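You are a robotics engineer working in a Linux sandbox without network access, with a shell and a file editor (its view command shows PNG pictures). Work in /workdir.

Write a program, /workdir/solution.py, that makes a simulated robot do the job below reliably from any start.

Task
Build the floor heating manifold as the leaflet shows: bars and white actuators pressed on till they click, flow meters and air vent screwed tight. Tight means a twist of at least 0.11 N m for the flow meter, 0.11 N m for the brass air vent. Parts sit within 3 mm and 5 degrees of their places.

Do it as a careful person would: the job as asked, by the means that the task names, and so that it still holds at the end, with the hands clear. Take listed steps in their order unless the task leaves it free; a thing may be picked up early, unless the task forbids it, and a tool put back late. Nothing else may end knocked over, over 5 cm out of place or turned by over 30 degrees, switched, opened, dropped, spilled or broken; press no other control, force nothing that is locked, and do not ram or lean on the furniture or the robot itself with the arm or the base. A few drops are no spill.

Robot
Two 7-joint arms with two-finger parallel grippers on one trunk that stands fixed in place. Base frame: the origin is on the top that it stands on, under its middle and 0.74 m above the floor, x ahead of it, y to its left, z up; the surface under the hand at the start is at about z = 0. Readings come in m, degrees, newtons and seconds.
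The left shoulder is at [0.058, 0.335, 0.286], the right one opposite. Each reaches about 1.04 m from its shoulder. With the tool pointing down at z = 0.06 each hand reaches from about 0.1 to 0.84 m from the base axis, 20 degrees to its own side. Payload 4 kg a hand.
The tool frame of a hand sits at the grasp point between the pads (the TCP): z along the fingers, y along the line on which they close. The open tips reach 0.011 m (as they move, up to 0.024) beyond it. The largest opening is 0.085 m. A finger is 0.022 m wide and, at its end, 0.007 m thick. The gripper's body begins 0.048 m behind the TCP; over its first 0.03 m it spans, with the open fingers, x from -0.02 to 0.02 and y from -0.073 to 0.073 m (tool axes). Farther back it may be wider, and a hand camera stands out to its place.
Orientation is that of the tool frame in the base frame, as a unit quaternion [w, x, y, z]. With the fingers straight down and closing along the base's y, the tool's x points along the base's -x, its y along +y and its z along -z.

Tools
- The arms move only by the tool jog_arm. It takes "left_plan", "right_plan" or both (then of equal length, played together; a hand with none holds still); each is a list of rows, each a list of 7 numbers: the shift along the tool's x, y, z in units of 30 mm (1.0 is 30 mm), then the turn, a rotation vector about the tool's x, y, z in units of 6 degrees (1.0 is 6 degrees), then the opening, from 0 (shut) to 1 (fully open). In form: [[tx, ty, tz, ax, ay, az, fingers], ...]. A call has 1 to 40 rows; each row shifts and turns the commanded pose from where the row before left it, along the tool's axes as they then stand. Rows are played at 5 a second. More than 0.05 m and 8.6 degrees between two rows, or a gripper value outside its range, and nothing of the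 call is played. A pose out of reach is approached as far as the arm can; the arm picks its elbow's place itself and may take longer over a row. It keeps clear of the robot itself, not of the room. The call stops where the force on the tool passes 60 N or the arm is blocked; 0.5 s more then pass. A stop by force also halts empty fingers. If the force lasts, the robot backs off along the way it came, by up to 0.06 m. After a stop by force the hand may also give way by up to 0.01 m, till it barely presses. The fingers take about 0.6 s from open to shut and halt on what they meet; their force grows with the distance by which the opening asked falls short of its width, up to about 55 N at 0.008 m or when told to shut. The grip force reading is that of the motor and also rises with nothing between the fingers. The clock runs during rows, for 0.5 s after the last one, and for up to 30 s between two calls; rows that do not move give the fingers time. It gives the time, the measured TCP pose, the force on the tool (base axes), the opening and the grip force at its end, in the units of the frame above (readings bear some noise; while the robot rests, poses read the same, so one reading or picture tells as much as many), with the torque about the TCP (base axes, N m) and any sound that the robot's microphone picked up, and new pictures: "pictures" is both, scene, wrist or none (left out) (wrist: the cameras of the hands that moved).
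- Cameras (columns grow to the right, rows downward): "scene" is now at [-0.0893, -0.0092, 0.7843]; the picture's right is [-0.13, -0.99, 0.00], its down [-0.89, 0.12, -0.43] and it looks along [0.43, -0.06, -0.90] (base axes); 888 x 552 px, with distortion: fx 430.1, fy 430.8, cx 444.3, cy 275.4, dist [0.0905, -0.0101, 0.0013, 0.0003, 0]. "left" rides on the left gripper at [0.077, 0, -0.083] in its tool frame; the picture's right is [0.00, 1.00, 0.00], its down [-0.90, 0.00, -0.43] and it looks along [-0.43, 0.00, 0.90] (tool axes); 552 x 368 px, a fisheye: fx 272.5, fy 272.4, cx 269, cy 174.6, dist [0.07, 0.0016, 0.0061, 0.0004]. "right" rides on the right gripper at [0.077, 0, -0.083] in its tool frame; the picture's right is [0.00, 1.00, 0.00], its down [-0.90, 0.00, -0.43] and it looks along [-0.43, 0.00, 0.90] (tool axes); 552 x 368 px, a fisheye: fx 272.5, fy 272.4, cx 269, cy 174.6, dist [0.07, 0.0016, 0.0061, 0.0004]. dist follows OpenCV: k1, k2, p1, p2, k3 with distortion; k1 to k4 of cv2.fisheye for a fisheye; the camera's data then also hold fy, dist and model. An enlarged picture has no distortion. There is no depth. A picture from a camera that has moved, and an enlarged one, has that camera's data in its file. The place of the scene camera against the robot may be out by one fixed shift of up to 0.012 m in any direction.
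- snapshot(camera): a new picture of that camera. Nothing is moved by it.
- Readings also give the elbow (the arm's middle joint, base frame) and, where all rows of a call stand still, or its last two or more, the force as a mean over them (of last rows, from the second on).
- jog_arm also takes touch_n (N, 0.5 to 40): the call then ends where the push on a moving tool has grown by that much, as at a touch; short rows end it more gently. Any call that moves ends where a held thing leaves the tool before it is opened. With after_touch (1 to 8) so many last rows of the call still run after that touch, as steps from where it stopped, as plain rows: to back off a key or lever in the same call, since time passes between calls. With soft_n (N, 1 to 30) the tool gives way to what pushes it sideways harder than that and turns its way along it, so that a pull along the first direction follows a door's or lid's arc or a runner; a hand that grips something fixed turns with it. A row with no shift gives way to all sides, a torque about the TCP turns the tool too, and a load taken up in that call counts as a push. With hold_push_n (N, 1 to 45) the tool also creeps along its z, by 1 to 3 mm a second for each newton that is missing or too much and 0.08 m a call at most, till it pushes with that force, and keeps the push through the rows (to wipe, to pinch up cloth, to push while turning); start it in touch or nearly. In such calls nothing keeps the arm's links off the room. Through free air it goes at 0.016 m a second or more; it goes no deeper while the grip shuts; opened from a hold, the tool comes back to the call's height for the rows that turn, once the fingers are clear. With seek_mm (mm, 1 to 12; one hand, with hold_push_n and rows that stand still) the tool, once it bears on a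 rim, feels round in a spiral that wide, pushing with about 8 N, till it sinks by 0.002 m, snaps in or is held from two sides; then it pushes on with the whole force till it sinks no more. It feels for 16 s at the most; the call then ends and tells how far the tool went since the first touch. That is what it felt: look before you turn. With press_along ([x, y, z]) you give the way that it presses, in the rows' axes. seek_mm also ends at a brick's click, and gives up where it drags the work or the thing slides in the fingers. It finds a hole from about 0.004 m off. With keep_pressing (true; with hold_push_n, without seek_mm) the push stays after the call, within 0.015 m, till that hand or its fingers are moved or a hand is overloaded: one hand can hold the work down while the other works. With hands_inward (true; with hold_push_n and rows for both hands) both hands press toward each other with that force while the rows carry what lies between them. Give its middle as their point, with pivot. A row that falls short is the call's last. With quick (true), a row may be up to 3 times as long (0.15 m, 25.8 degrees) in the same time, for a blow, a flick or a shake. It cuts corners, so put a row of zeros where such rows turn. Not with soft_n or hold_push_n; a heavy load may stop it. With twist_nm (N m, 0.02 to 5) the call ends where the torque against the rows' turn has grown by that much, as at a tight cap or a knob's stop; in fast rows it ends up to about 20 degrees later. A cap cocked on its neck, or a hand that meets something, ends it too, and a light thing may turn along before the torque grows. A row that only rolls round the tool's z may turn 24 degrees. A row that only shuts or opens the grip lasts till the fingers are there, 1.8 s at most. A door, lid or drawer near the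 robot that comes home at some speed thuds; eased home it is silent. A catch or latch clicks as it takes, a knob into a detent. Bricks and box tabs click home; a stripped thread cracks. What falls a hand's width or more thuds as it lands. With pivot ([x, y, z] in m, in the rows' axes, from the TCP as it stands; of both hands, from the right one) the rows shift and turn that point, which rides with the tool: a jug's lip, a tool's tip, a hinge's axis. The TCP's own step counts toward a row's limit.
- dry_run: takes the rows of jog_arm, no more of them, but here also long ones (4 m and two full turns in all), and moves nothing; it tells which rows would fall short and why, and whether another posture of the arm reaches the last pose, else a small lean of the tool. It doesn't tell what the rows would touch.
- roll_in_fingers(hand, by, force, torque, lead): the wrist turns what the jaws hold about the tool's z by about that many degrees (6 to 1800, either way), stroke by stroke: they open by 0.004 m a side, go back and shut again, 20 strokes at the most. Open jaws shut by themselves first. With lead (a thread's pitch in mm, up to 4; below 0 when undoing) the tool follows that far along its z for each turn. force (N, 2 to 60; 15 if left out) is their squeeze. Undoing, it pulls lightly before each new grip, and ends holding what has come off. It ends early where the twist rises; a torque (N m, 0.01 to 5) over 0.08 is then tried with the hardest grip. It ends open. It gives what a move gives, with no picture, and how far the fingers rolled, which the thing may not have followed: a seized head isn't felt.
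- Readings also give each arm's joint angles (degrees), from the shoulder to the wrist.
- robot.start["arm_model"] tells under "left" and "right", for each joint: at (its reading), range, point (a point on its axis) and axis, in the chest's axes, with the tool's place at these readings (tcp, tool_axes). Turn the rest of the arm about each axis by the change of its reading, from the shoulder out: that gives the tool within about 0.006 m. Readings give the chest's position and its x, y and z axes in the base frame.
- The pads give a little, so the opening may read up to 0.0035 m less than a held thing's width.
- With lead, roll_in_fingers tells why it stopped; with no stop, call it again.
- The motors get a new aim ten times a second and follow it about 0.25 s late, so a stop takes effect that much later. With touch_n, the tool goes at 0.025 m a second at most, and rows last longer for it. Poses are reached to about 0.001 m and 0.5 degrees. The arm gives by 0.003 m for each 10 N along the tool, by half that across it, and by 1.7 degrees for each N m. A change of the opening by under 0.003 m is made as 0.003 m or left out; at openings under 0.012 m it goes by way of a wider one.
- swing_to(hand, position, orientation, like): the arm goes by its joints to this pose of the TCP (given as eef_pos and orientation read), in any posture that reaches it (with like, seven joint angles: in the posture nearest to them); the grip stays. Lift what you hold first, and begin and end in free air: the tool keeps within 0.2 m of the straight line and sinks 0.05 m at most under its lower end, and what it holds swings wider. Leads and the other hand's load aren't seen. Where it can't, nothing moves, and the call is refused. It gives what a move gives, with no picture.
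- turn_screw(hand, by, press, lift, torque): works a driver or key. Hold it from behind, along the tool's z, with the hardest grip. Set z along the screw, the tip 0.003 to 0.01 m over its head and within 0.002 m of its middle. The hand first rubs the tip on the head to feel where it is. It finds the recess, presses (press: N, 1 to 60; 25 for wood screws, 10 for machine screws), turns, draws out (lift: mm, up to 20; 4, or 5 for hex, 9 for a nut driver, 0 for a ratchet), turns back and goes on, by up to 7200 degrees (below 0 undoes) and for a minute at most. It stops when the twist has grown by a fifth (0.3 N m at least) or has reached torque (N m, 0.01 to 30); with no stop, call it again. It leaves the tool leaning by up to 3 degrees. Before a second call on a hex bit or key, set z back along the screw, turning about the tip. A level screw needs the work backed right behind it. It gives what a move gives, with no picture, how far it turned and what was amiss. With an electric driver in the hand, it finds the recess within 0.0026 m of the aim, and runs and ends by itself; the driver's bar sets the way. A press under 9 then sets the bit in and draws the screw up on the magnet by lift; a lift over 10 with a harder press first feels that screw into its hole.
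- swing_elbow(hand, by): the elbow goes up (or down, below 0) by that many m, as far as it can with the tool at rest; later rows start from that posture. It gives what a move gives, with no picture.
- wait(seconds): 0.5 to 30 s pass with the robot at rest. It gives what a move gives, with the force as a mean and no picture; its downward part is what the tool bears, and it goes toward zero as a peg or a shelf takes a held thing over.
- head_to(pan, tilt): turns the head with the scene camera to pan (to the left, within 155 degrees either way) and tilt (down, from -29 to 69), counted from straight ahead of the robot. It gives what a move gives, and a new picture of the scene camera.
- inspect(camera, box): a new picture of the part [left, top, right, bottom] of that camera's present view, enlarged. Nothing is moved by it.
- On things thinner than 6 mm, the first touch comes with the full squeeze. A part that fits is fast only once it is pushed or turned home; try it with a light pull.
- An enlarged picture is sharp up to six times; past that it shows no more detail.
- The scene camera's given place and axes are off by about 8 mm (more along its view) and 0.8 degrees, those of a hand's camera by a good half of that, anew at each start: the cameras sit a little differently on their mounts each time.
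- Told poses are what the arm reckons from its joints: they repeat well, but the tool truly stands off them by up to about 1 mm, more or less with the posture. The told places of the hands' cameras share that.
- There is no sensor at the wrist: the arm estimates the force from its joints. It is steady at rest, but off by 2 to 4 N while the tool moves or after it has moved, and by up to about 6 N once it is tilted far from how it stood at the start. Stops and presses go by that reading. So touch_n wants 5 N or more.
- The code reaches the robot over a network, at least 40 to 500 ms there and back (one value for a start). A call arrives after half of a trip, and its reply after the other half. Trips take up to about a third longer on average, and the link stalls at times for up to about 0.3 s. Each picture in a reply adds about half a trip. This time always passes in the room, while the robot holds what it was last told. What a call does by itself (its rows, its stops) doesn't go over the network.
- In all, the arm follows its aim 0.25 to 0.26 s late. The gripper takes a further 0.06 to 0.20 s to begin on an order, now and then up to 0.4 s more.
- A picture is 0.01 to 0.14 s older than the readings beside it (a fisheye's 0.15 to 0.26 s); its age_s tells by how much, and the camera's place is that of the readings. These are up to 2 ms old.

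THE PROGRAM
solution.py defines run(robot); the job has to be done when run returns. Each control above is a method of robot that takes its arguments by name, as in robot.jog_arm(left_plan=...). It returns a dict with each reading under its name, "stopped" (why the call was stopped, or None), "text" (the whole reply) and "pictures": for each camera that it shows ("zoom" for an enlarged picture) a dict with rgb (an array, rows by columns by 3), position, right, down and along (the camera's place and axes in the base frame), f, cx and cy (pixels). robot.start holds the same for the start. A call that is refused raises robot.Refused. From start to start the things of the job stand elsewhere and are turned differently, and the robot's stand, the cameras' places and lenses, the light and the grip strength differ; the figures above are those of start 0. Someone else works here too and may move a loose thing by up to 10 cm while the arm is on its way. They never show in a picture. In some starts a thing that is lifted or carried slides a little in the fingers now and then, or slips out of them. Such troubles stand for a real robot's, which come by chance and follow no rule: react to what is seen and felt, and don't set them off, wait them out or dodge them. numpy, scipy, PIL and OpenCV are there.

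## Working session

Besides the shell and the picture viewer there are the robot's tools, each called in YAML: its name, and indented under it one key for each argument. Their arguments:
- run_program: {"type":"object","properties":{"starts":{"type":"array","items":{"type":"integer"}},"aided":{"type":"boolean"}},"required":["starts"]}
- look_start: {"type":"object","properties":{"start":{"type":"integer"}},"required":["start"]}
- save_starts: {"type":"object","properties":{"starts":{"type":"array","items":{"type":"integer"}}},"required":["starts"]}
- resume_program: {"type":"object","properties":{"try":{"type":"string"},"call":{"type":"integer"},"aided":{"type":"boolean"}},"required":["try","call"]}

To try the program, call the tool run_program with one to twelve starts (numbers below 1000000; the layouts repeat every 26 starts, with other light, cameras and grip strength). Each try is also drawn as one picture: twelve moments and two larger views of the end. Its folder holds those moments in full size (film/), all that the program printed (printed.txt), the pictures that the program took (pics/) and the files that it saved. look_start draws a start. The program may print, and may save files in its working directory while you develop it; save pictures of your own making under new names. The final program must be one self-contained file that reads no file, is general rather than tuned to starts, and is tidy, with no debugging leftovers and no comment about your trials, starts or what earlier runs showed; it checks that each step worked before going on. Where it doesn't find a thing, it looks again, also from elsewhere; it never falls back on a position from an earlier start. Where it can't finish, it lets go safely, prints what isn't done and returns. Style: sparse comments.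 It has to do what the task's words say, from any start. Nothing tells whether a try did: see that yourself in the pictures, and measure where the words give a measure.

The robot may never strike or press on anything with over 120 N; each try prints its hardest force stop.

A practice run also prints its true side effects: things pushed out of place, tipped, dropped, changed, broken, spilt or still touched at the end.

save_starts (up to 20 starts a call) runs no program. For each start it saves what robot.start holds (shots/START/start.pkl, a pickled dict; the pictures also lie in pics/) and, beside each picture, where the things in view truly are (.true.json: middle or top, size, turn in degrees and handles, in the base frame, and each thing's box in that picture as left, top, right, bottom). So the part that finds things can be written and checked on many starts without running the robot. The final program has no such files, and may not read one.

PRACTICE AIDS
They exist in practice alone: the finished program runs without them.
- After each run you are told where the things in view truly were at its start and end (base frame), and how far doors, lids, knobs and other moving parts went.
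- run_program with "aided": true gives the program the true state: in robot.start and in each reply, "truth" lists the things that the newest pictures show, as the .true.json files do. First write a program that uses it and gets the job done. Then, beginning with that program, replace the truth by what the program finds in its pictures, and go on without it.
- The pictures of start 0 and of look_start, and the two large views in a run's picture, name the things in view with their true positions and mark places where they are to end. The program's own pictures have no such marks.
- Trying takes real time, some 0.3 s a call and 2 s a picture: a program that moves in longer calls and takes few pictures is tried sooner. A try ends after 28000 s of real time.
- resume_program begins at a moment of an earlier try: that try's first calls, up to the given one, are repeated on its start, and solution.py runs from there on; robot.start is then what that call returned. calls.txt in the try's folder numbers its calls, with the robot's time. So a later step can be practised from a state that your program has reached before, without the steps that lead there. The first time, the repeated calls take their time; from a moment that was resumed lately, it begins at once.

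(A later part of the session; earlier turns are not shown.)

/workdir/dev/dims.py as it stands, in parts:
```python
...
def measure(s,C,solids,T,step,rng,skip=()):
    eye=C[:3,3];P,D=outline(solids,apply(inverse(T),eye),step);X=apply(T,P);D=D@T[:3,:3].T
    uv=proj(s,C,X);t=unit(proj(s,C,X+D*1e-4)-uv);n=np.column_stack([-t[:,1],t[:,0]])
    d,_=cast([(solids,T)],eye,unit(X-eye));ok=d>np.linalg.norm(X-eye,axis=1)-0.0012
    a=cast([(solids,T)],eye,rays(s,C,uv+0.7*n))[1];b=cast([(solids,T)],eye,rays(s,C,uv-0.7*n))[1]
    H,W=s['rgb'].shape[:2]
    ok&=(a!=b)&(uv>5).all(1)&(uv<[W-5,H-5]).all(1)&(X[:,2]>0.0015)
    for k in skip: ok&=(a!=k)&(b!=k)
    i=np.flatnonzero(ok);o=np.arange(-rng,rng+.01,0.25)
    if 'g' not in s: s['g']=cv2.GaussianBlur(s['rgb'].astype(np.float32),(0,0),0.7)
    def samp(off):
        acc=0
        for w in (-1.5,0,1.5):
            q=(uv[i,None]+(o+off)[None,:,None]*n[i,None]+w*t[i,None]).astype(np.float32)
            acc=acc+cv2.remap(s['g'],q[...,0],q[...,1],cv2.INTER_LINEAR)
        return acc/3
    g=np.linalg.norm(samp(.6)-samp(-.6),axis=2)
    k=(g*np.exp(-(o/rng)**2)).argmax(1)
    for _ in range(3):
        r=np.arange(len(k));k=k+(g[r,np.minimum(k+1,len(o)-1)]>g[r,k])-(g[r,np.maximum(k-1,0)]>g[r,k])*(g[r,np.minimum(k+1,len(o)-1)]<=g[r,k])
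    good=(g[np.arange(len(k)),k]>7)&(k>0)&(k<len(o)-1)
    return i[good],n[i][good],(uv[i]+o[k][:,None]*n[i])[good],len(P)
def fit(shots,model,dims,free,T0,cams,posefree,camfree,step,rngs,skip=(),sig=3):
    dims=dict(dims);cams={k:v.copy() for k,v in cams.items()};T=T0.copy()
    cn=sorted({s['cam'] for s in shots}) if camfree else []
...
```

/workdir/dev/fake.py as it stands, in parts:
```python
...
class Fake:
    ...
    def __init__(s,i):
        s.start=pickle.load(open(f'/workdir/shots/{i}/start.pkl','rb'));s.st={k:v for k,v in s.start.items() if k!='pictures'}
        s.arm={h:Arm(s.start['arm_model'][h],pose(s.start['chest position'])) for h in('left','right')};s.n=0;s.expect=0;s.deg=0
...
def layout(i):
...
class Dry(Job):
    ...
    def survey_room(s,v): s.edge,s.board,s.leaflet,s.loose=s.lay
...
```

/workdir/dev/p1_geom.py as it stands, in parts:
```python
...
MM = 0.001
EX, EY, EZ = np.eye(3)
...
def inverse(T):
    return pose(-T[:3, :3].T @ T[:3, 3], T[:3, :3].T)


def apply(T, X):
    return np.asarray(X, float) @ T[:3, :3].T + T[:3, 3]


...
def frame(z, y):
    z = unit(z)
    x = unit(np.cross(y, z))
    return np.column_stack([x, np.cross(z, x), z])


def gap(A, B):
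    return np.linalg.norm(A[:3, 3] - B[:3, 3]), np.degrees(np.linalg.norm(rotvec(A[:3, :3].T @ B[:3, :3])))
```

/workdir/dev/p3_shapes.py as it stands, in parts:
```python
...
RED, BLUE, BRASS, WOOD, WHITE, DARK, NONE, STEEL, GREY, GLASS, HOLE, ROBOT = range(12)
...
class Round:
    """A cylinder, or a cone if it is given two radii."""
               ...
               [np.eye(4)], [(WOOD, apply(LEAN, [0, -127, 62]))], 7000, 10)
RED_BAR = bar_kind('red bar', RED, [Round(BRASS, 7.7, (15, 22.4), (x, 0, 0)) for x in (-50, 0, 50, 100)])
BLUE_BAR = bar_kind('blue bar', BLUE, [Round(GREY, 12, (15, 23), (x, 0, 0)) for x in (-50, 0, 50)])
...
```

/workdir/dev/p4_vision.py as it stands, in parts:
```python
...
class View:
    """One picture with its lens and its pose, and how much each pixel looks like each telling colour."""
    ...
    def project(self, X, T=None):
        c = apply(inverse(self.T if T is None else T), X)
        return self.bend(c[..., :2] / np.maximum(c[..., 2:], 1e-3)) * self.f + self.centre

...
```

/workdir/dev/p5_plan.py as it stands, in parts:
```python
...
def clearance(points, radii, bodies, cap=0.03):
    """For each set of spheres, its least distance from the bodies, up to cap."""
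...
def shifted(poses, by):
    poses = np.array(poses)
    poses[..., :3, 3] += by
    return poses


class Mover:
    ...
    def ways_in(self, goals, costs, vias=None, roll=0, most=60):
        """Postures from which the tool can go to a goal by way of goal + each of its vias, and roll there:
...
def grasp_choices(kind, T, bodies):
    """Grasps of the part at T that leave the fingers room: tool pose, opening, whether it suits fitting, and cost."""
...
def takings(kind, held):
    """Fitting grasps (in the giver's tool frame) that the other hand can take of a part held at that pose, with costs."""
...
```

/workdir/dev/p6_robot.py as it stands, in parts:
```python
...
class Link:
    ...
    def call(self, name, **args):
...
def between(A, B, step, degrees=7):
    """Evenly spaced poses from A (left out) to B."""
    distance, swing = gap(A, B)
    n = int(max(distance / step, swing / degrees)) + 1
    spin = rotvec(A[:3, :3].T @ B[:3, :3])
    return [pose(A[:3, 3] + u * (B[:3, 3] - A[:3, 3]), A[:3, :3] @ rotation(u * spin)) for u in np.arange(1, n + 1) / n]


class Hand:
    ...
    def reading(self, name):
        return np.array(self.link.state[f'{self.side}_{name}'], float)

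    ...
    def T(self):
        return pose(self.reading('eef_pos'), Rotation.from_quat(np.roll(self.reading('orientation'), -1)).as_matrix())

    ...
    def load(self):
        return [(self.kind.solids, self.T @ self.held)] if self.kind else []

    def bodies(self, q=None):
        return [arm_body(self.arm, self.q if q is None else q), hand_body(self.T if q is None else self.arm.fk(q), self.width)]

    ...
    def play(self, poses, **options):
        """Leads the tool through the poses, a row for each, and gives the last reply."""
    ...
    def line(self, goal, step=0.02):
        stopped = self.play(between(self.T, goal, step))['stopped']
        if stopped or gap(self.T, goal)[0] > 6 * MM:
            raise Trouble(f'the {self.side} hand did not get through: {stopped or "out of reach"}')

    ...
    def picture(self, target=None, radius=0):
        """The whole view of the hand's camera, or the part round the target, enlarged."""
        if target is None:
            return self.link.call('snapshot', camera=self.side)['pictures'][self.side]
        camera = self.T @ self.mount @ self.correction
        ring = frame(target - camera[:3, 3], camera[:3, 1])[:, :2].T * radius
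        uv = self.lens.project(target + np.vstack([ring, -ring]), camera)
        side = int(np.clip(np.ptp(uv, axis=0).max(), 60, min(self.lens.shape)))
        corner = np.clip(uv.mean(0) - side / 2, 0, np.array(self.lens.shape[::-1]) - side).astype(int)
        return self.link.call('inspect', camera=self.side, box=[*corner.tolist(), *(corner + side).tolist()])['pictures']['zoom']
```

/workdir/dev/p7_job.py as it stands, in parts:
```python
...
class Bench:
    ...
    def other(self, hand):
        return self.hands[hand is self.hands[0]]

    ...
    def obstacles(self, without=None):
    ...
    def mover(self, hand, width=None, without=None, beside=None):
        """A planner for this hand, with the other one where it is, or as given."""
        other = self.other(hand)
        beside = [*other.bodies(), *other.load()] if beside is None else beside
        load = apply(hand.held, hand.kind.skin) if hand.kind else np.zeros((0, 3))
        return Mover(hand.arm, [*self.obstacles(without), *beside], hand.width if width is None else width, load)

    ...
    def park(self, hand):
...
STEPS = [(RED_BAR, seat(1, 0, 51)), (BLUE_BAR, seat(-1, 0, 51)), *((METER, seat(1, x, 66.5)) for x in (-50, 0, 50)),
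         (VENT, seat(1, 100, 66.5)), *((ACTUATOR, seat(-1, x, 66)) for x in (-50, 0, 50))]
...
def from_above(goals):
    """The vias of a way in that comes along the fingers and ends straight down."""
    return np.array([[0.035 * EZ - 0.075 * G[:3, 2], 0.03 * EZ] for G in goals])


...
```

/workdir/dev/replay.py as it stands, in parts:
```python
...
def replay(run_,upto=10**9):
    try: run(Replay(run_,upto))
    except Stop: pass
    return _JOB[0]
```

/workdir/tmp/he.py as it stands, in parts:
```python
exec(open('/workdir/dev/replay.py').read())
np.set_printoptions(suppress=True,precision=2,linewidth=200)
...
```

```bash
cd /workdir; python3 - <<'E'
import pickle
rec=pickle.load(open('runs/014_start2/rec.pkl','rb'))
for i in (76,77,78,79):
    print(i,[l for l in rec[i][2]['text'].split('\n') if not l.startswith(('left_','chest','head'))])
E
cat dev/exp3.py | head -80; grep -n "" runs/012_start0/printed.txt | cut -c1-200 | tail -40
```

```text
76 ['time_s: 170.3', 'right_eef_pos: [0.3424, -0.1005, 0.0607]', 'right_orientation: [-0.019, -0.704, 0.71, -0.02]', 'right_wrist_force: [0.0, -0.8, -3.8]', 'right_ft_torque: [0.28, -0.14, 0.06]', 'right_grip_width: 0.0301', 'right_gripper_force: 57.7', 'right_joint angles: [42.4, 31.6, 2.0, 119.2, 2.6, 31.2, -133.4]', 'right_elbow: [0.2271, -0.185, 0.6441]', "right joints allow a turn about the tool's z of: [110.0, -360.0]", "stopped in row 5 (right hand): the force on the tool changed by as much as was asked; the commanded pose now lies on the row's line, as far along as the tool got"]
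77 ['time_s: 172.9', 'right_eef_pos: [0.3423, -0.1009, 0.059]', 'right_orientation: [-0.02, -0.704, 0.709, -0.023]', 'right_wrist_force: [-5.5, -8.1, 41.2]', 'right_mean force: [-4.65, -6.8, 33.35]', 'right_ft_torque: [-0.08, 0.09, 0.04]', 'right_grip_width: 0.0301', 'right_gripper_force: 58.0', 'right_joint angles: [43.1, 31.9, 2.6, 119.1, 2.8, 31.1, -133.8]', 'right_elbow: [0.226, -0.182, 0.6429]', "right joints allow a turn about the tool's z of: [110.0, -360.0]", 'heard: snap']
78 ['time_s: 174.3', 'right_eef_pos: [0.3423, -0.1008, 0.059]', 'right_orientation: [-0.02, -0.704, 0.709, -0.023]', 'right_wrist_force: [-0.1, -0.8, -1.3]', 'right_mean force: [0.08, -0.67, -2.01]', 'right_ft_torque: [0.1, -0.09, -0.04]', 'right_grip_width: 0.0403', 'right_gripper_force: 0.1', 'right_joint angles: [43.3, 31.9, 2.8, 119.1, 2.6, 31.2, -133.6]', 'right_elbow: [0.2259, -0.1811, 0.6431]', "right joints allow a turn about the tool's z of: [110.0, -360.0]"]
79 ['time_s: 175.9', 'right_eef_pos: [0.3418, -0.1008, 0.1301]', 'right_orientation: [-0.023, -0.704, 0.709, -0.026]', 'right_wrist_force: [-0.4, 1.2, -2.4]', 'right_ft_torque: [-0.1, 0.04, -0.13]', 'right_grip_width: 0.0403', 'right_gripper_force: 0.0', 'right_joint angles: [44.3, 23.2, 3.6, 114.9, 2.5, 44.4, -133.2]', 'right_elbow: [0.182, -0.2179, 0.6731]', "right joints allow a turn about the tool's z of: [120.0, -360.0]"]
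def tell(b,name,P,rad=.05):
    b.zoom('scene',P,rad,name); print('   truth',[(t['centre'],t['yaw'],t['tilt']) for t in b.shots[-1]['truth'] if name in t['name'] and np.linalg.norm(np.array(t['centre'])-P)<.08],np.round(P,4))
def run(robot):
    b=Bot(robot)
    try:
        B='right';G=b.T(B)
        print(robot.start['text'])
        b.fingers(B,0)
        for k in range(12):
            r=b.call('jog_arm',**{B+'_plan':[[0,0,0,0,0,.5,0]]*2+[[0,0,0,0,0,0,0]]*3});b.report(B,'turn',G,r)
            tell(b,'meter',G[:3,3],.05)
        print(r['text'])
    finally:
        b.save()
1:1 7.1 right swing dq 2.6 [ 329.8 -360.4  350.7] err [-0.2  0.4 -0.7] [-0.2  0.1  0.1] [ -4  -6   2 104   0  82   6] F [1.4, 0.5, -0.8] M [0.03, 0.21, 0.1] w 0.0851 0.0 
2:2 13.9 left swing dq 1.0 [359.9 199.5 250. ] err [-0.1  0.5  0. ] [0.  0.  0.2] [ 22   7  -1 111   0  63 -23] F [0.4, -2.1, -0.2] M [0.34, -0.05, 0.0] w 0.0851 0.0 
3:3 15.3 left fingers [360.1 199.5 249.9] err [ 0.2 -0.   0.1] [0. 0. 0.] [ 22   7  -1 111   0  63 -23] F [0.4, -1.9, -0.1] M [0.31, -0.05, 0.0] w 0.0301 0.1 
4:4 24.2 right swing dq 1.9 [360.2 -47.3 323.1] err [ 0.1  0.2 -0.3] [ 0. -0.  0.] [ -7  35  -2 134 -85  90 169] F [-1.2, -3.0, 2.3] M [-0.53, 0.18, -0.03] w 0.0851 0.1 
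5:5 25.0 left swing dq 0.9 [360.1 199.5 249.9] err [0.1 0.5 0.1] [-0.1  0.   0.2] [ 22   7  -1 111   0  63 -23] F [0.3, -2.1, -0.1] M [0.35, -0.06, -0.01] w 0.0301 0.0 
6:7 28.2 left swing dq 5.1 [360.1 199.9 249.8] err [0.1 0.  0.2] [ 0.1 -0.   0. ] [ 19   7  -5 111   1  63  21] F [1.5, -1.1, 1.3] M [0.14, 0.17, -0.04] w 0.0301 0.1 
7:9 31.3 left swing dq 3.4 [359.6 199.6 249.6] err [0.4 0.4 0.4] [ 0.2  0.1 -0.2] [ 20   6  -3 111   0  62  66] F [-1.0, -2.2, -0.3] M [0.43, -0.12, -0.05] w 0.0301 0.1 
8:11 34.5 left swing dq 1.9 [360.  199.9 250. ] err [ 0.1 -0.1  0. ] [ 0.  -0.1 -0.1] [ 22   6  -2 111   0  63 111] F [-1.7, -1.5, 1.7] M [0.17, -0.38, 0.05] w 0.0301 0.0 
9:13 37.7 left swing dq 6.3 [359.7 200.  249.9] err [0.3 0.  0.1] [ 0.2 -0.2  0. ] [ 18   6  -6 111   1  62 156] F [0.2, -0.5, 0.3] M [-0.01, 0.02, -0.05] w 0.0301 0.1 
10:15 39.0 left fingers [359.7 200.  249.9] err [0. 0. 0.] [0. 0. 0.] [ 18   6  -6 111   1  62 156] F [0.2, -0.5, 0.3] M [0.01, 0.02, -0.05] w 0.0599 0.0 
11:17 47.4 left swing dq 0.2 [300.2 359.6 349.7] err [0.2 0.4 0.3] [-0.2  0.2 -0. ] [ -7 -10   0 107   0  82   8] F [1.2, -2.3, -0.7] M [0.53, 0.2, -0.12] w 0.0599 0.0 
12:18 50.9 right swing dq 3.1 [ 325.6 -120.2  219.9] err [-0.2 -0.3 -0. ] [0.1 0.2 0.1] [  1  64 -16  81 -31 113 149] F [-0.7, 0.6, 3.7] M [-0.29, -0.26, 0.32] w 0.0851 0.0  the right wrist leant on s
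13:unreachable right [0.31853015 0.04508284 0.34135622]
14:21 52.7 right swing dq 1.6 [ 295.6 -201.7  170.7] err [-0.1 -0.4 -0.3] [ 0.   0.4 -0.1] [-16  65 -14  96 -26 101 160] F [0.8, 0.4, 2.1] M [-0.23, -0.09, 0.28] w 0.0851 0.1 
15:24 55.3 right swing dq 2.4 [348.3   7.5 317.5] err [ 0.7 -0.2  0.4] [ 0.3 -0.1 -0.2] [  1  48 -19  93 -57  96 138] F [1.0, -1.0, 0.1] M [-0.28, 0.08, 0.13] w 0.0851 0.1 
16:27 63.0 right swing dq 1.6 [ 329.9 -359.9  350. ] err [-0.1 -0.1  0. ] [ 0.1 -0.  -0.1] [ -5  -5   2 104   0  82   7] F [-0.7, 0.2, -0.1] M [0.06, 0.08, -0.03] w 0.0851 0.0 
17:28 71.9 left swing dq 3.8 [247.7 241.6 172.1] err [ 1.8 -0.2 -2. ] [-1.4 -3.3 -2.7] [-35  62 -23 109 -20  88 154] F [0.9, -0.4, 4.7] M [0.41, 0.02, -0.01] w 0.0599 0.1 stopped (left hand): the arm 
18:31 74.6 left swing dq 1.3 [180.4 176.6 240.8] err [-0.  -0.2  0.2] [0.1 0.1 0.1] [-34  24 -31 131 -30  74 151] F [-0.3, -0.6, 2.8] M [0.31, 0.06, 0.06] w 0.0599 0.1  hardest press of base, trunk or
19:34 77.1 left swing dq 2.2 [346.9  33.  325.2] err [-0.2  0.1  0.3] [-0.3 -0.1 -0.1] [ -5  48 -18  99 -58  99 144] F [-0.2, -0.6, 5.5] M [0.41, -0.16, 0.09] w 0.0599 0.0  hardest press of base, trun
```

```bash
cd /workdir; python3 - <<'E'
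import re
def sub(f,a,b,n=1):
    s=open(f).read();assert s.count(a)>=1,(f,a);s=s.replace(a,b) if n==0 else s.replace(a,b,n);open(f,'w').write(s)
f='dev/p6_robot.py'
sub(f,'''        stopped = self.play(between(self.T, goal, step))['stopped']
        if stopped or gap(self.T, goal)[0] > 6 * MM:
''','''        for _ in range(3):
            stopped = self.play(between(self.T, goal, step))['stopped']
            if stopped or gap(self.T, goal)[0] < 1.8 * MM:
                break
        if stopped or gap(self.T, goal)[0] > 5 * MM:
''')
sub(f,'''        """The whole view of the hand's camera, or the part round the target, enlarged."""
        if target is None:
            return self.link.call('snapshot', camera=self.side)['pictures'][self.side]
        camera = self.T @ self.mount @ self.correction
        ring = frame(target - camera[:3, 3], camera[:3, 1])[:, :2].T * radius
        uv = self.lens.project(target + np.vstack([ring, -ring]), camera)
        side = int(np.clip(np.ptp(uv, axis=0).max(), 60, min(self.lens.shape)))
        corner = np.clip(uv.mean(0) - side / 2, 0, np.array(self.lens.shape[::-1]) - side).astype(int)
        return self.link.call('inspect', camera=self.side, box=[*corner.tolist(), *(corner + side).tolist()])['pictures']['zoom']
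''','''        """The whole view of the hand's camera, or the part round the target, enlarged; placed by the tool's reading."""
        if target is None:
            picture = self.link.call('snapshot', camera=self.side)['pictures'][self.side]
        else:
            camera = self.T @ self.mount @ self.correction
            ring = frame(target - camera[:3, 3], camera[:3, 1])[:, :2].T * radius
            uv = self.lens.project(target + np.vstack([ring, -ring]), camera)
            side = int(np.clip(np.ptp(uv, axis=0).max(), 60, min(self.lens.shape)))
            corner = np.clip(uv.mean(0) - side / 2, 0, np.array(self.lens.shape[::-1]) - side).astype(int)
            picture = self.link.call('inspect', camera=self.side, box=[*corner.tolist(), *(corner + side).tolist()])['pictures']['zoom']
        return dict(picture, position=self.T[:3, 3] - frame(picture['along'], picture['down']) @ inverse(self.mount)[:3, 3])
''')
sub('dev/p3_shapes.py',"[Round(BRASS, 7.7, (15, 22.4), (x, 0, 0)) for x in (-50, 0, 50, 100)]","[Round(BRASS, 7.6 if x < 100 else 8, (15, 22.4), (x, 0, 0)) for x in (-50, 0, 50, 100)]")
E
cat > tmp/cal.py <<'E'
exec(open('/workdir/dev/replay.py').read())
np.set_printoptions(suppress=True,precision=2,linewidth=200)
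j=replay('014',34)
E
python3 tmp/cal.py 2>&1 | cut -c1-200
```

```text
  [5] 12s cpu 0.0 travel left [300.4 309.3 419.7] z [  0.    -0.04 -10.  ] q [  7. -10.   2.  95.   0.  95.  -5.] cost 0.46 n 75
  [7] 18s cpu 0.0 travel right [ 299.4 -531.2  419.7] z [  0.04  -0.   -10.  ] q [-28.  -1.  13.  86.   0.  94.  40.] cost 0.31 n 162
  [9] 20s cpu 5.9 survey_room edge 0.5180000000000002 board [306.08 -88.49   0.  ] leaflet [ 510.69 -101.65    0.94]
  [10] 29s cpu 0.0 travel left [330.2 -89.3 266.6] z [-1.4   0.04 -9.9 ] q [ 52.  31.  -1.  72.  -6.  82. -52.] cost 0.16 n 333
  [13] 35s cpu 0.0 travel left [314.8 -92.8 150.8] z [-1.71 -0.89 -9.81] q [  52.   35.    1.   89.  -13.   58. -133.] cost 0.28 n 416
  [18] 51s cpu 0.0 travel left [311.3 -74.6 153.7] z [ 1.4  -0.02 -9.9 ] q [ 63.  29.   0.  98.   9.  49. 112.] cost 0.82 n 471
  [20] 55s cpu 0.0 travel left [375.  -15.5 246.5] z [-3.38 -2.04 -9.19] q [ 33.  31.  -1.  81. -21.  79.  60.] cost 0.20 n 427
  [21] 55s cpu 2.3 calibrate left [ 4.73 -3.31  7.84] [ 2.51 -0.44  7.89]/10 board [295.56 -74.97   0.  ] -0.73
  [22] 60s cpu 0.0 travel left [301.  309.9 419.6] z [  0.06   0.   -10.  ] q [  7. -10.   2.  95.   0.  95.  -5.] cost 0.00 n 1
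  [23] 64s cpu 0.0 travel right [ 278.8 -144.8  255.5] z [ 0.34  2.94 -9.55] q [ 20.  -6.  -4. 125. -19.  54. -15.] cost 0.21 n 380
  [25] 67s cpu 0.0 travel right [273.7 -94.9 149.5] z [ 1.71 -0.92 -9.81] q [ 57.  15.  -1. 125.  18.  41.  19.] cost 0.15 n 439
  [28] 74s cpu 0.0 travel right [332.6 -40.  143.3] z [-0.41 -3.   -9.53] q [ 52.  34.  -2.  95.  10.  67. 119.] cost 0.34 n 498
  [30] 78s cpu 0.0 travel right [216.9 -17.  246.6] z [ 3.36 -2.1  -9.18] q [ 54.  19. -36. 104.  32.  76. 166.] cost 0.73 n 306
  [31] 78s cpu 2.4 calibrate right [-3.05  0.07 -4.6 ] [-5.68 -2.93  3.43]/10 board [294.67 -73.8    0.  ] -0.46
  [33] 86s cpu 0.0 travel right [ 298.2 -531.   419.8] z [  0.06  -0.02 -10.  ] q [-19.  -1.  21.  87.   0.  94.  40.] cost 0.00 n 1
  [34] 86s cpu 8.8 observe 
        red bar 0.83  [387.89 169.93  17.06] err [ 2.91  0.78 -0.97] tilt 80.0/80
        blue bar 0.61  [ 437.3  -501.46   17.06] err [-4.82  1.63 -0.97] tilt 80.0/80
        flow meter 0.77  [106.5  205.03  11.56] err [ 1.5   2.03 -0.44] tilt 97.5/98
        flow meter 0.72  [202.25  97.75  11.56] err [-0.75  1.75 -0.44] tilt 97.5/98
        flow meter 0.70  [304.66 376.44  11.56] err [ 1.66  2.44 -0.44] tilt 97.5/98
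        air vent 0.75  [114.86 117.29  14.93] err [-0.14  1.29 -0.07] tilt 88.0/88
        actuator 0.54  [ 231.17 -430.14   20.  ] err [-2.83  2.86  0.  ] tilt 90.0/90
        actuator 0.49  [ 442.46 -173.28   20.  ] err [-0.54 -0.28  0.  ] tilt 90.0/90
        actuator 0.47  [ 310.73 -340.19   20.  ] err [-2.27 -0.19  0.  ] tilt 90.0/90
  [34] 86s cpu 21.1 set_up scene [ -7.05   5.83 -13.73] [-0.21 -0.55  0.73]
calls 34 cpu 22 wall 21
```

```bash
cd /workdir; export OPENBLAS_NUM_THREADS=1; cat > tmp/gr.py <<'E'
import sys
a=sys.argv[1:];sys.argv=sys.argv[:1];__name__='x'
exec(open('/workdir/dev/fake.py').read())
for i in map(int,a):
    try: lay=layout(i)
    except Exception as e: print(i,'no layout',e);continue
    r=Fake(i);job=Dry(r);job.lay=lay;job.edge=lay[0]
    for hand in job.hands: hand.line(shifted(hand.T,max(0,.41-hand.T[2,3])*EZ))
    for hand in job.hands: job.park(hand)
    job.link.call('head_to',pan=0,tilt=62);job.survey_room(0)
    for kind,seat_ in STEPS:
        ts=[t for t in job.loose if t.kind is kind]
        if (kind,seat_) and any(k is kind for k,_ in job.fitted): job.fitted.append((kind,seat_));continue
        for thing in ts:
            ch=grasp_choices(kind,thing.T,job.obstacles(thing))
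            ch2=[c for c in ch if c[2] or takings(kind,inverse(c[0])@thing.T)][:30]
            n=[]
            for hand in job.hands:
                m=0
                for op in {c[1] for c in ch2}:
                    g=[c[0] for c in ch2 if c[1]==op];o=job.other(hand)
                    m+=len(set(job.mover(hand,op,thing,o.bodies(o.home)).ways_in(g,np.zeros(len(g)),from_above(g))[0]))
                n.append(m)
            if max(n)<3:
                d={('board' if k==3 else 'leaf' if k==2 else 'mast' if k==1 else k):round(clearance(apply(thing.T,kind.skin)[None],0,[b],.08)[0]*1000) for k,b in enumerate(job.obstacles(thing))}
                print(i,kind.name,thing.middle*1000,'rel board',apply(inverse(job.board),thing.middle)*1000,'axis',thing.T[:3,2],'choices',len(ch),len(ch2),'ways',n,{k:v for k,v in d.items() if v<60},flush=True)
        job.loose=[t for t in job.loose if t.kind is not kind];job.fitted.append((kind,seat_))
E
(python3 tmp/gr.py 0 1 2 3 4 5 6 7 8 9 10 11 12 > tmp/gr0.txt 2>&1 &  python3 tmp/gr.py 13 14 15 16 17 18 19 20 21 22 23 24 25 > tmp/gr1.txt 2>&1; wait); cat tmp/gr0.txt tmp/gr1.txt
```

```text
0 flow meter [168.  -18.   11.6] rel board [-127.4   57.6   11.6] axis [-0.3 -1.  -0.1] choices 0 0 ways [0, 0] {'board': 14, 5: 51}
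1 flow meter [410.   16.   11.6] rel board [114.1  91.   11.6] axis [ 0.2  1.  -0.1] choices 0 0 ways [0, 0] {'board': 3, 4: 40}
4 flow meter [162.  313.   11.6] rel board [-133.7  287.7   11.6] axis [-0.5 -0.9 -0.1] choices 21 19 ways [2, 0] {}
5 blue bar [ 168.  -529.1   17.1] rel board [ -77.9 -303.5   17.1] axis [-0.3 -1.   0.2] choices 12 10 ways [0, 2] {8: 46}
6 flow meter [ 63.  239.   11.6] rel board [-232.   413.1   11.6] axis [-0.7 -0.7 -0.1] choices 21 19 ways [0, 0] {}
7 actuator [ 171. -300.   20.] rel board [-123.6 -127.8   20. ] axis [ 0.6 -0.8  0. ] choices 30 29 ways [0, 0] {'board': 3, 5: 40}
8 actuator [ 172. -366.   20.] rel board [-118.6 -192.3   20. ] axis [ 0.6 -0.8  0. ] choices 38 28 ways [0, 2] {'board': 26, 11: 23}
8 actuator [ 177. -285.   20.] rel board [-113.6 -111.3   20. ] axis [-0.1  1.   0. ] choices 10 10 ways [0, 0] {'board': 1, 5: 34, 10: 24}
10 no layout list index out of range
11 flow meter [194.  390.   11.6] rel board [-100.6  465.7   11.6] axis [-0.1 -1.  -0.1] choices 21 19 ways [0, 1] {6: 23}
12 air vent [230.    2.   14.9] rel board [-58.8 173.3  14.9] axis [-0.8  0.6  0. ] choices 0 0 ways [0, 0] {'board': 0, 5: 28}
14 red bar [317.1 412.   17.1] rel board [ 22.  385.3  17.1] axis [ 1.  -0.2  0.2] choices 14 12 ways [2, 2] {}
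14 flow meter [146.  443.   11.6] rel board [-149.1  416.3   11.6] axis [-0.1 -1.  -0.1] choices 21 19 ways [2, 0] {}
15 air vent [117.   -1.   14.9] rel board [-178.6  173.8   14.9] axis [ 0.5 -0.9  0. ] choices 2 0 ways [0, 0] {'mast': 48}
17 red bar [313.1 317.   17.1] rel board [ 19.3 393.1  17.1] axis [1.  0.1 0.2] choices 16 14 ways [0, 2] {}
24 red bar [170.  440.9  17.1] rel board [-74.4 366.5  17.1] axis [-0.1 -1.   0.2] choices 14 12 ways [2, 0] {5: 32, 9: 39}
25 air vent [ 424.  -112.    14.9] rel board [125.9  63.9  14.9] axis [0.5 0.9 0. ] choices 2 2 ways [2, 2] {'leaf': 24, 'board': 9, 4: 47}
25 actuator [ 416. -292.   20.] rel board [ 117.9 -116.1   20. ] axis [0.5 0.9 0. ] choices 2 2 ways [0, 0] {'leaf': 32, 'board': -1, 4: 33, 9: 55}
```

```bash
cd /workdir; cat > tmp/hard.py <<'E'
exec(open('/workdir/dev/replay.py').read())
ims=[]
for i,p in [(0,(168,-18)),(1,(410,16)),(7,(171,-300)),(8,(175,-320)),(12,(230,2)),(15,(117,-1)),(25,(420,-200)),(6,(63,239))]:
    s=pickle.load(open(f'shots/{i}/start.pkl','rb'));v=View(s['pictures']['scene']);uv=v.project(np.array([*p,12])*MM).astype(int)
    im=cv2.copyMakeBorder(np.asarray(s['pictures']['scene']['rgb']),90,90,90,90,cv2.BORDER_CONSTANT)[uv[1]+10:uv[1]+170,uv[0]+10:uv[0]+170]
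    im=cv2.resize(im,(400,400),interpolation=cv2.INTER_CUBIC);cv2.putText(im,str(i),(5,25),0,.9,(255,255,0),2);ims.append(im)
cv2.imwrite('tmp/hard.png',np.vstack([np.hstack(ims[:4]),np.hstack(ims[4:])])[...,::-1])
E
python3 tmp/hard.py
```

```text
(no output)
```

View /workdir/tmp/hard.png

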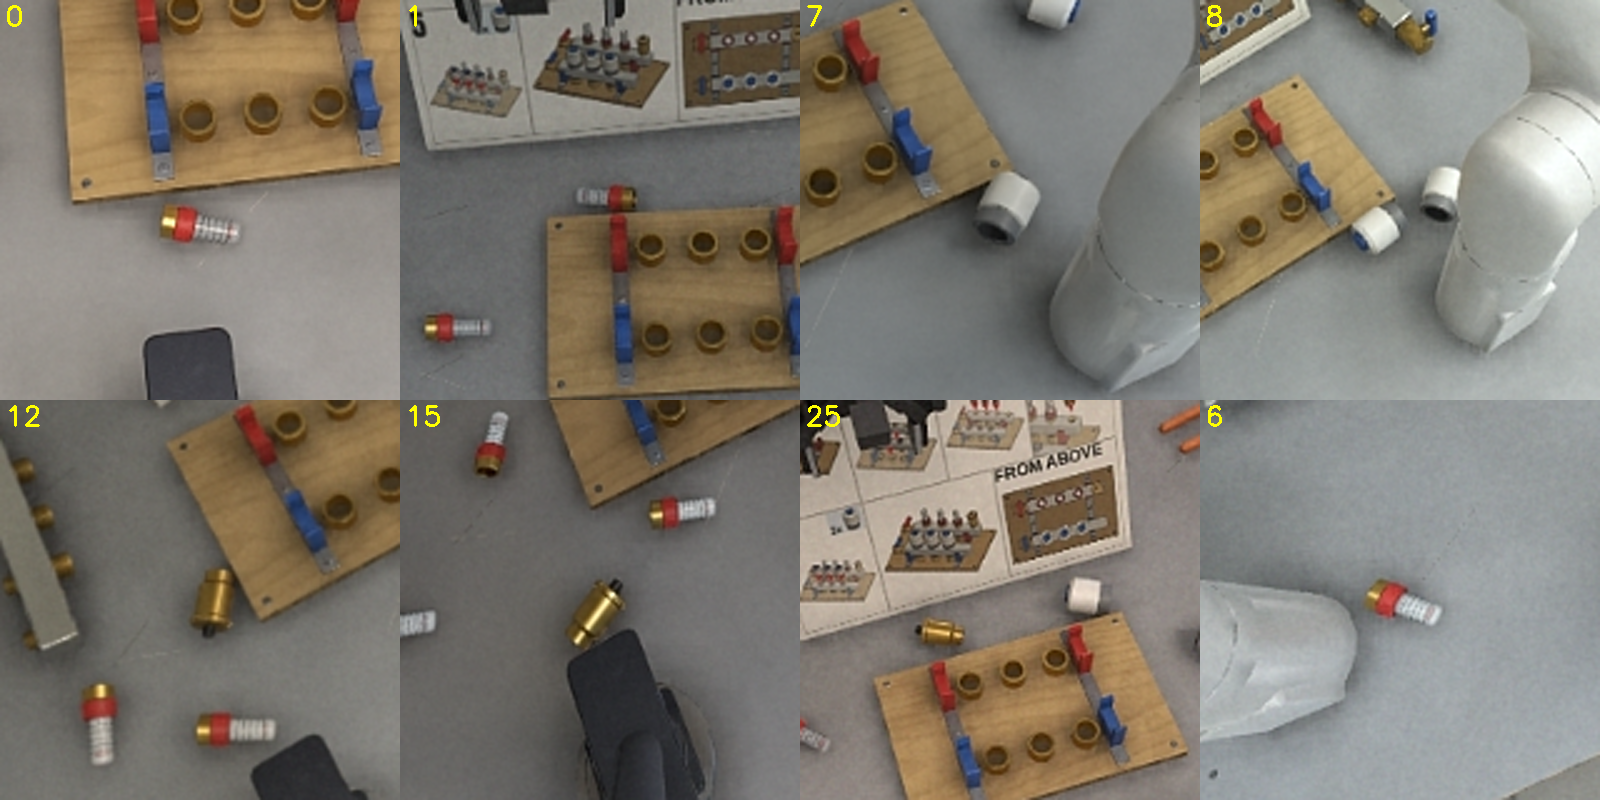

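```bash
cd /workdir; export OPENBLAS_NUM_THREADS=1; python3 - <<'E'
import pickle,numpy as np,collections
names=collections.defaultdict(list)
for i in range(26):
    F,th,e=pickle.load(open(f'tmp/lay{i}.pkl','rb'))
    for t in th:
        if not any(k in t['name'] for k in('manifold bar','meter','actuator','vent')): names[t['name']].append((i,round(t['centre'][0],2),round(t['centre'][1]-(e-.625),2),t.get('size')))
for k,v in names.items(): print(k,len(v),v[0][3],[x[:3] for x in v][:26])
E
cat dev/mklay.py | head -30
```

```text
manifold leaflet 25 [0.42, 0.193, 0.265] [(0, 0.58, np.float64(-0.04)), (1, 0.59, np.float64(0.07)), (2, 0.59, np.float64(0.02)), (3, 0.58, np.float64(-0.05)), (4, 0.6, np.float64(0.01)), (5, 0.52, np.float64(-0.0)), (6, 0.6, np.float64(0.02)), (7, 0.58, np.float64(0.04)), (8, 0.54, np.float64(0.03)), (9, 0.58, np.float64(0.11)), (11, 0.56, np.float64(-0.05)), (12, 0.56, np.float64(-0.02)), (13, 0.6, np.float64(-0.05)), (14, 0.6, np.float64(-0.0)), (15, 0.61, np.float64(0.02)), (16, 0.54, np.float64(0.08)), (17, 0.58, np.float64(0.11)), (18, 0.59, np.float64(-0.02)), (19, 0.58, np.float64(-0.01)), (20, 0.51, np.float64(-0.01)), (21, 0.56, np.float64(0.0)), (22, 0.57, np.float64(-0.01)), (23, 0.53, np.float64(-0.03)), (24, 0.55, np.float64(-0.01)), (25, 0.57, np.float64(0.04))]
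water pump pliers 1 [0.243, 0.058, 0.017] [(10, 0.66, np.float64(-0.43))]
# layouts from truth + recognised directions; board from scene fit corrected by mean offset
exec(open('/workdir/dev/t4.py').read().split("if __name__ ==")[0].split("if __name__==")[0])
import io,contextlib
out={}
for i in map(int,sys.argv[1:]):
    s=pickle.load(open(f'shots/{i}/start.pkl','rb'));B=robot_bodies(s)
    v=View(s['pictures']['scene'],robot=B)
    th=json.load(open(f'shots/{i}/pics/000_scene.true.json'))['things']
    f=io.StringIO()
    with contextlib.redirect_stdout(f): F=spot(v,th)
    open(f'tmp/spot{i}.txt','w').write(f.getvalue())
    pickle.dump(([(k.name,T) for k,T in F],th,left_edge(v)),open(f'tmp/lay{i}.pkl','wb'))
```

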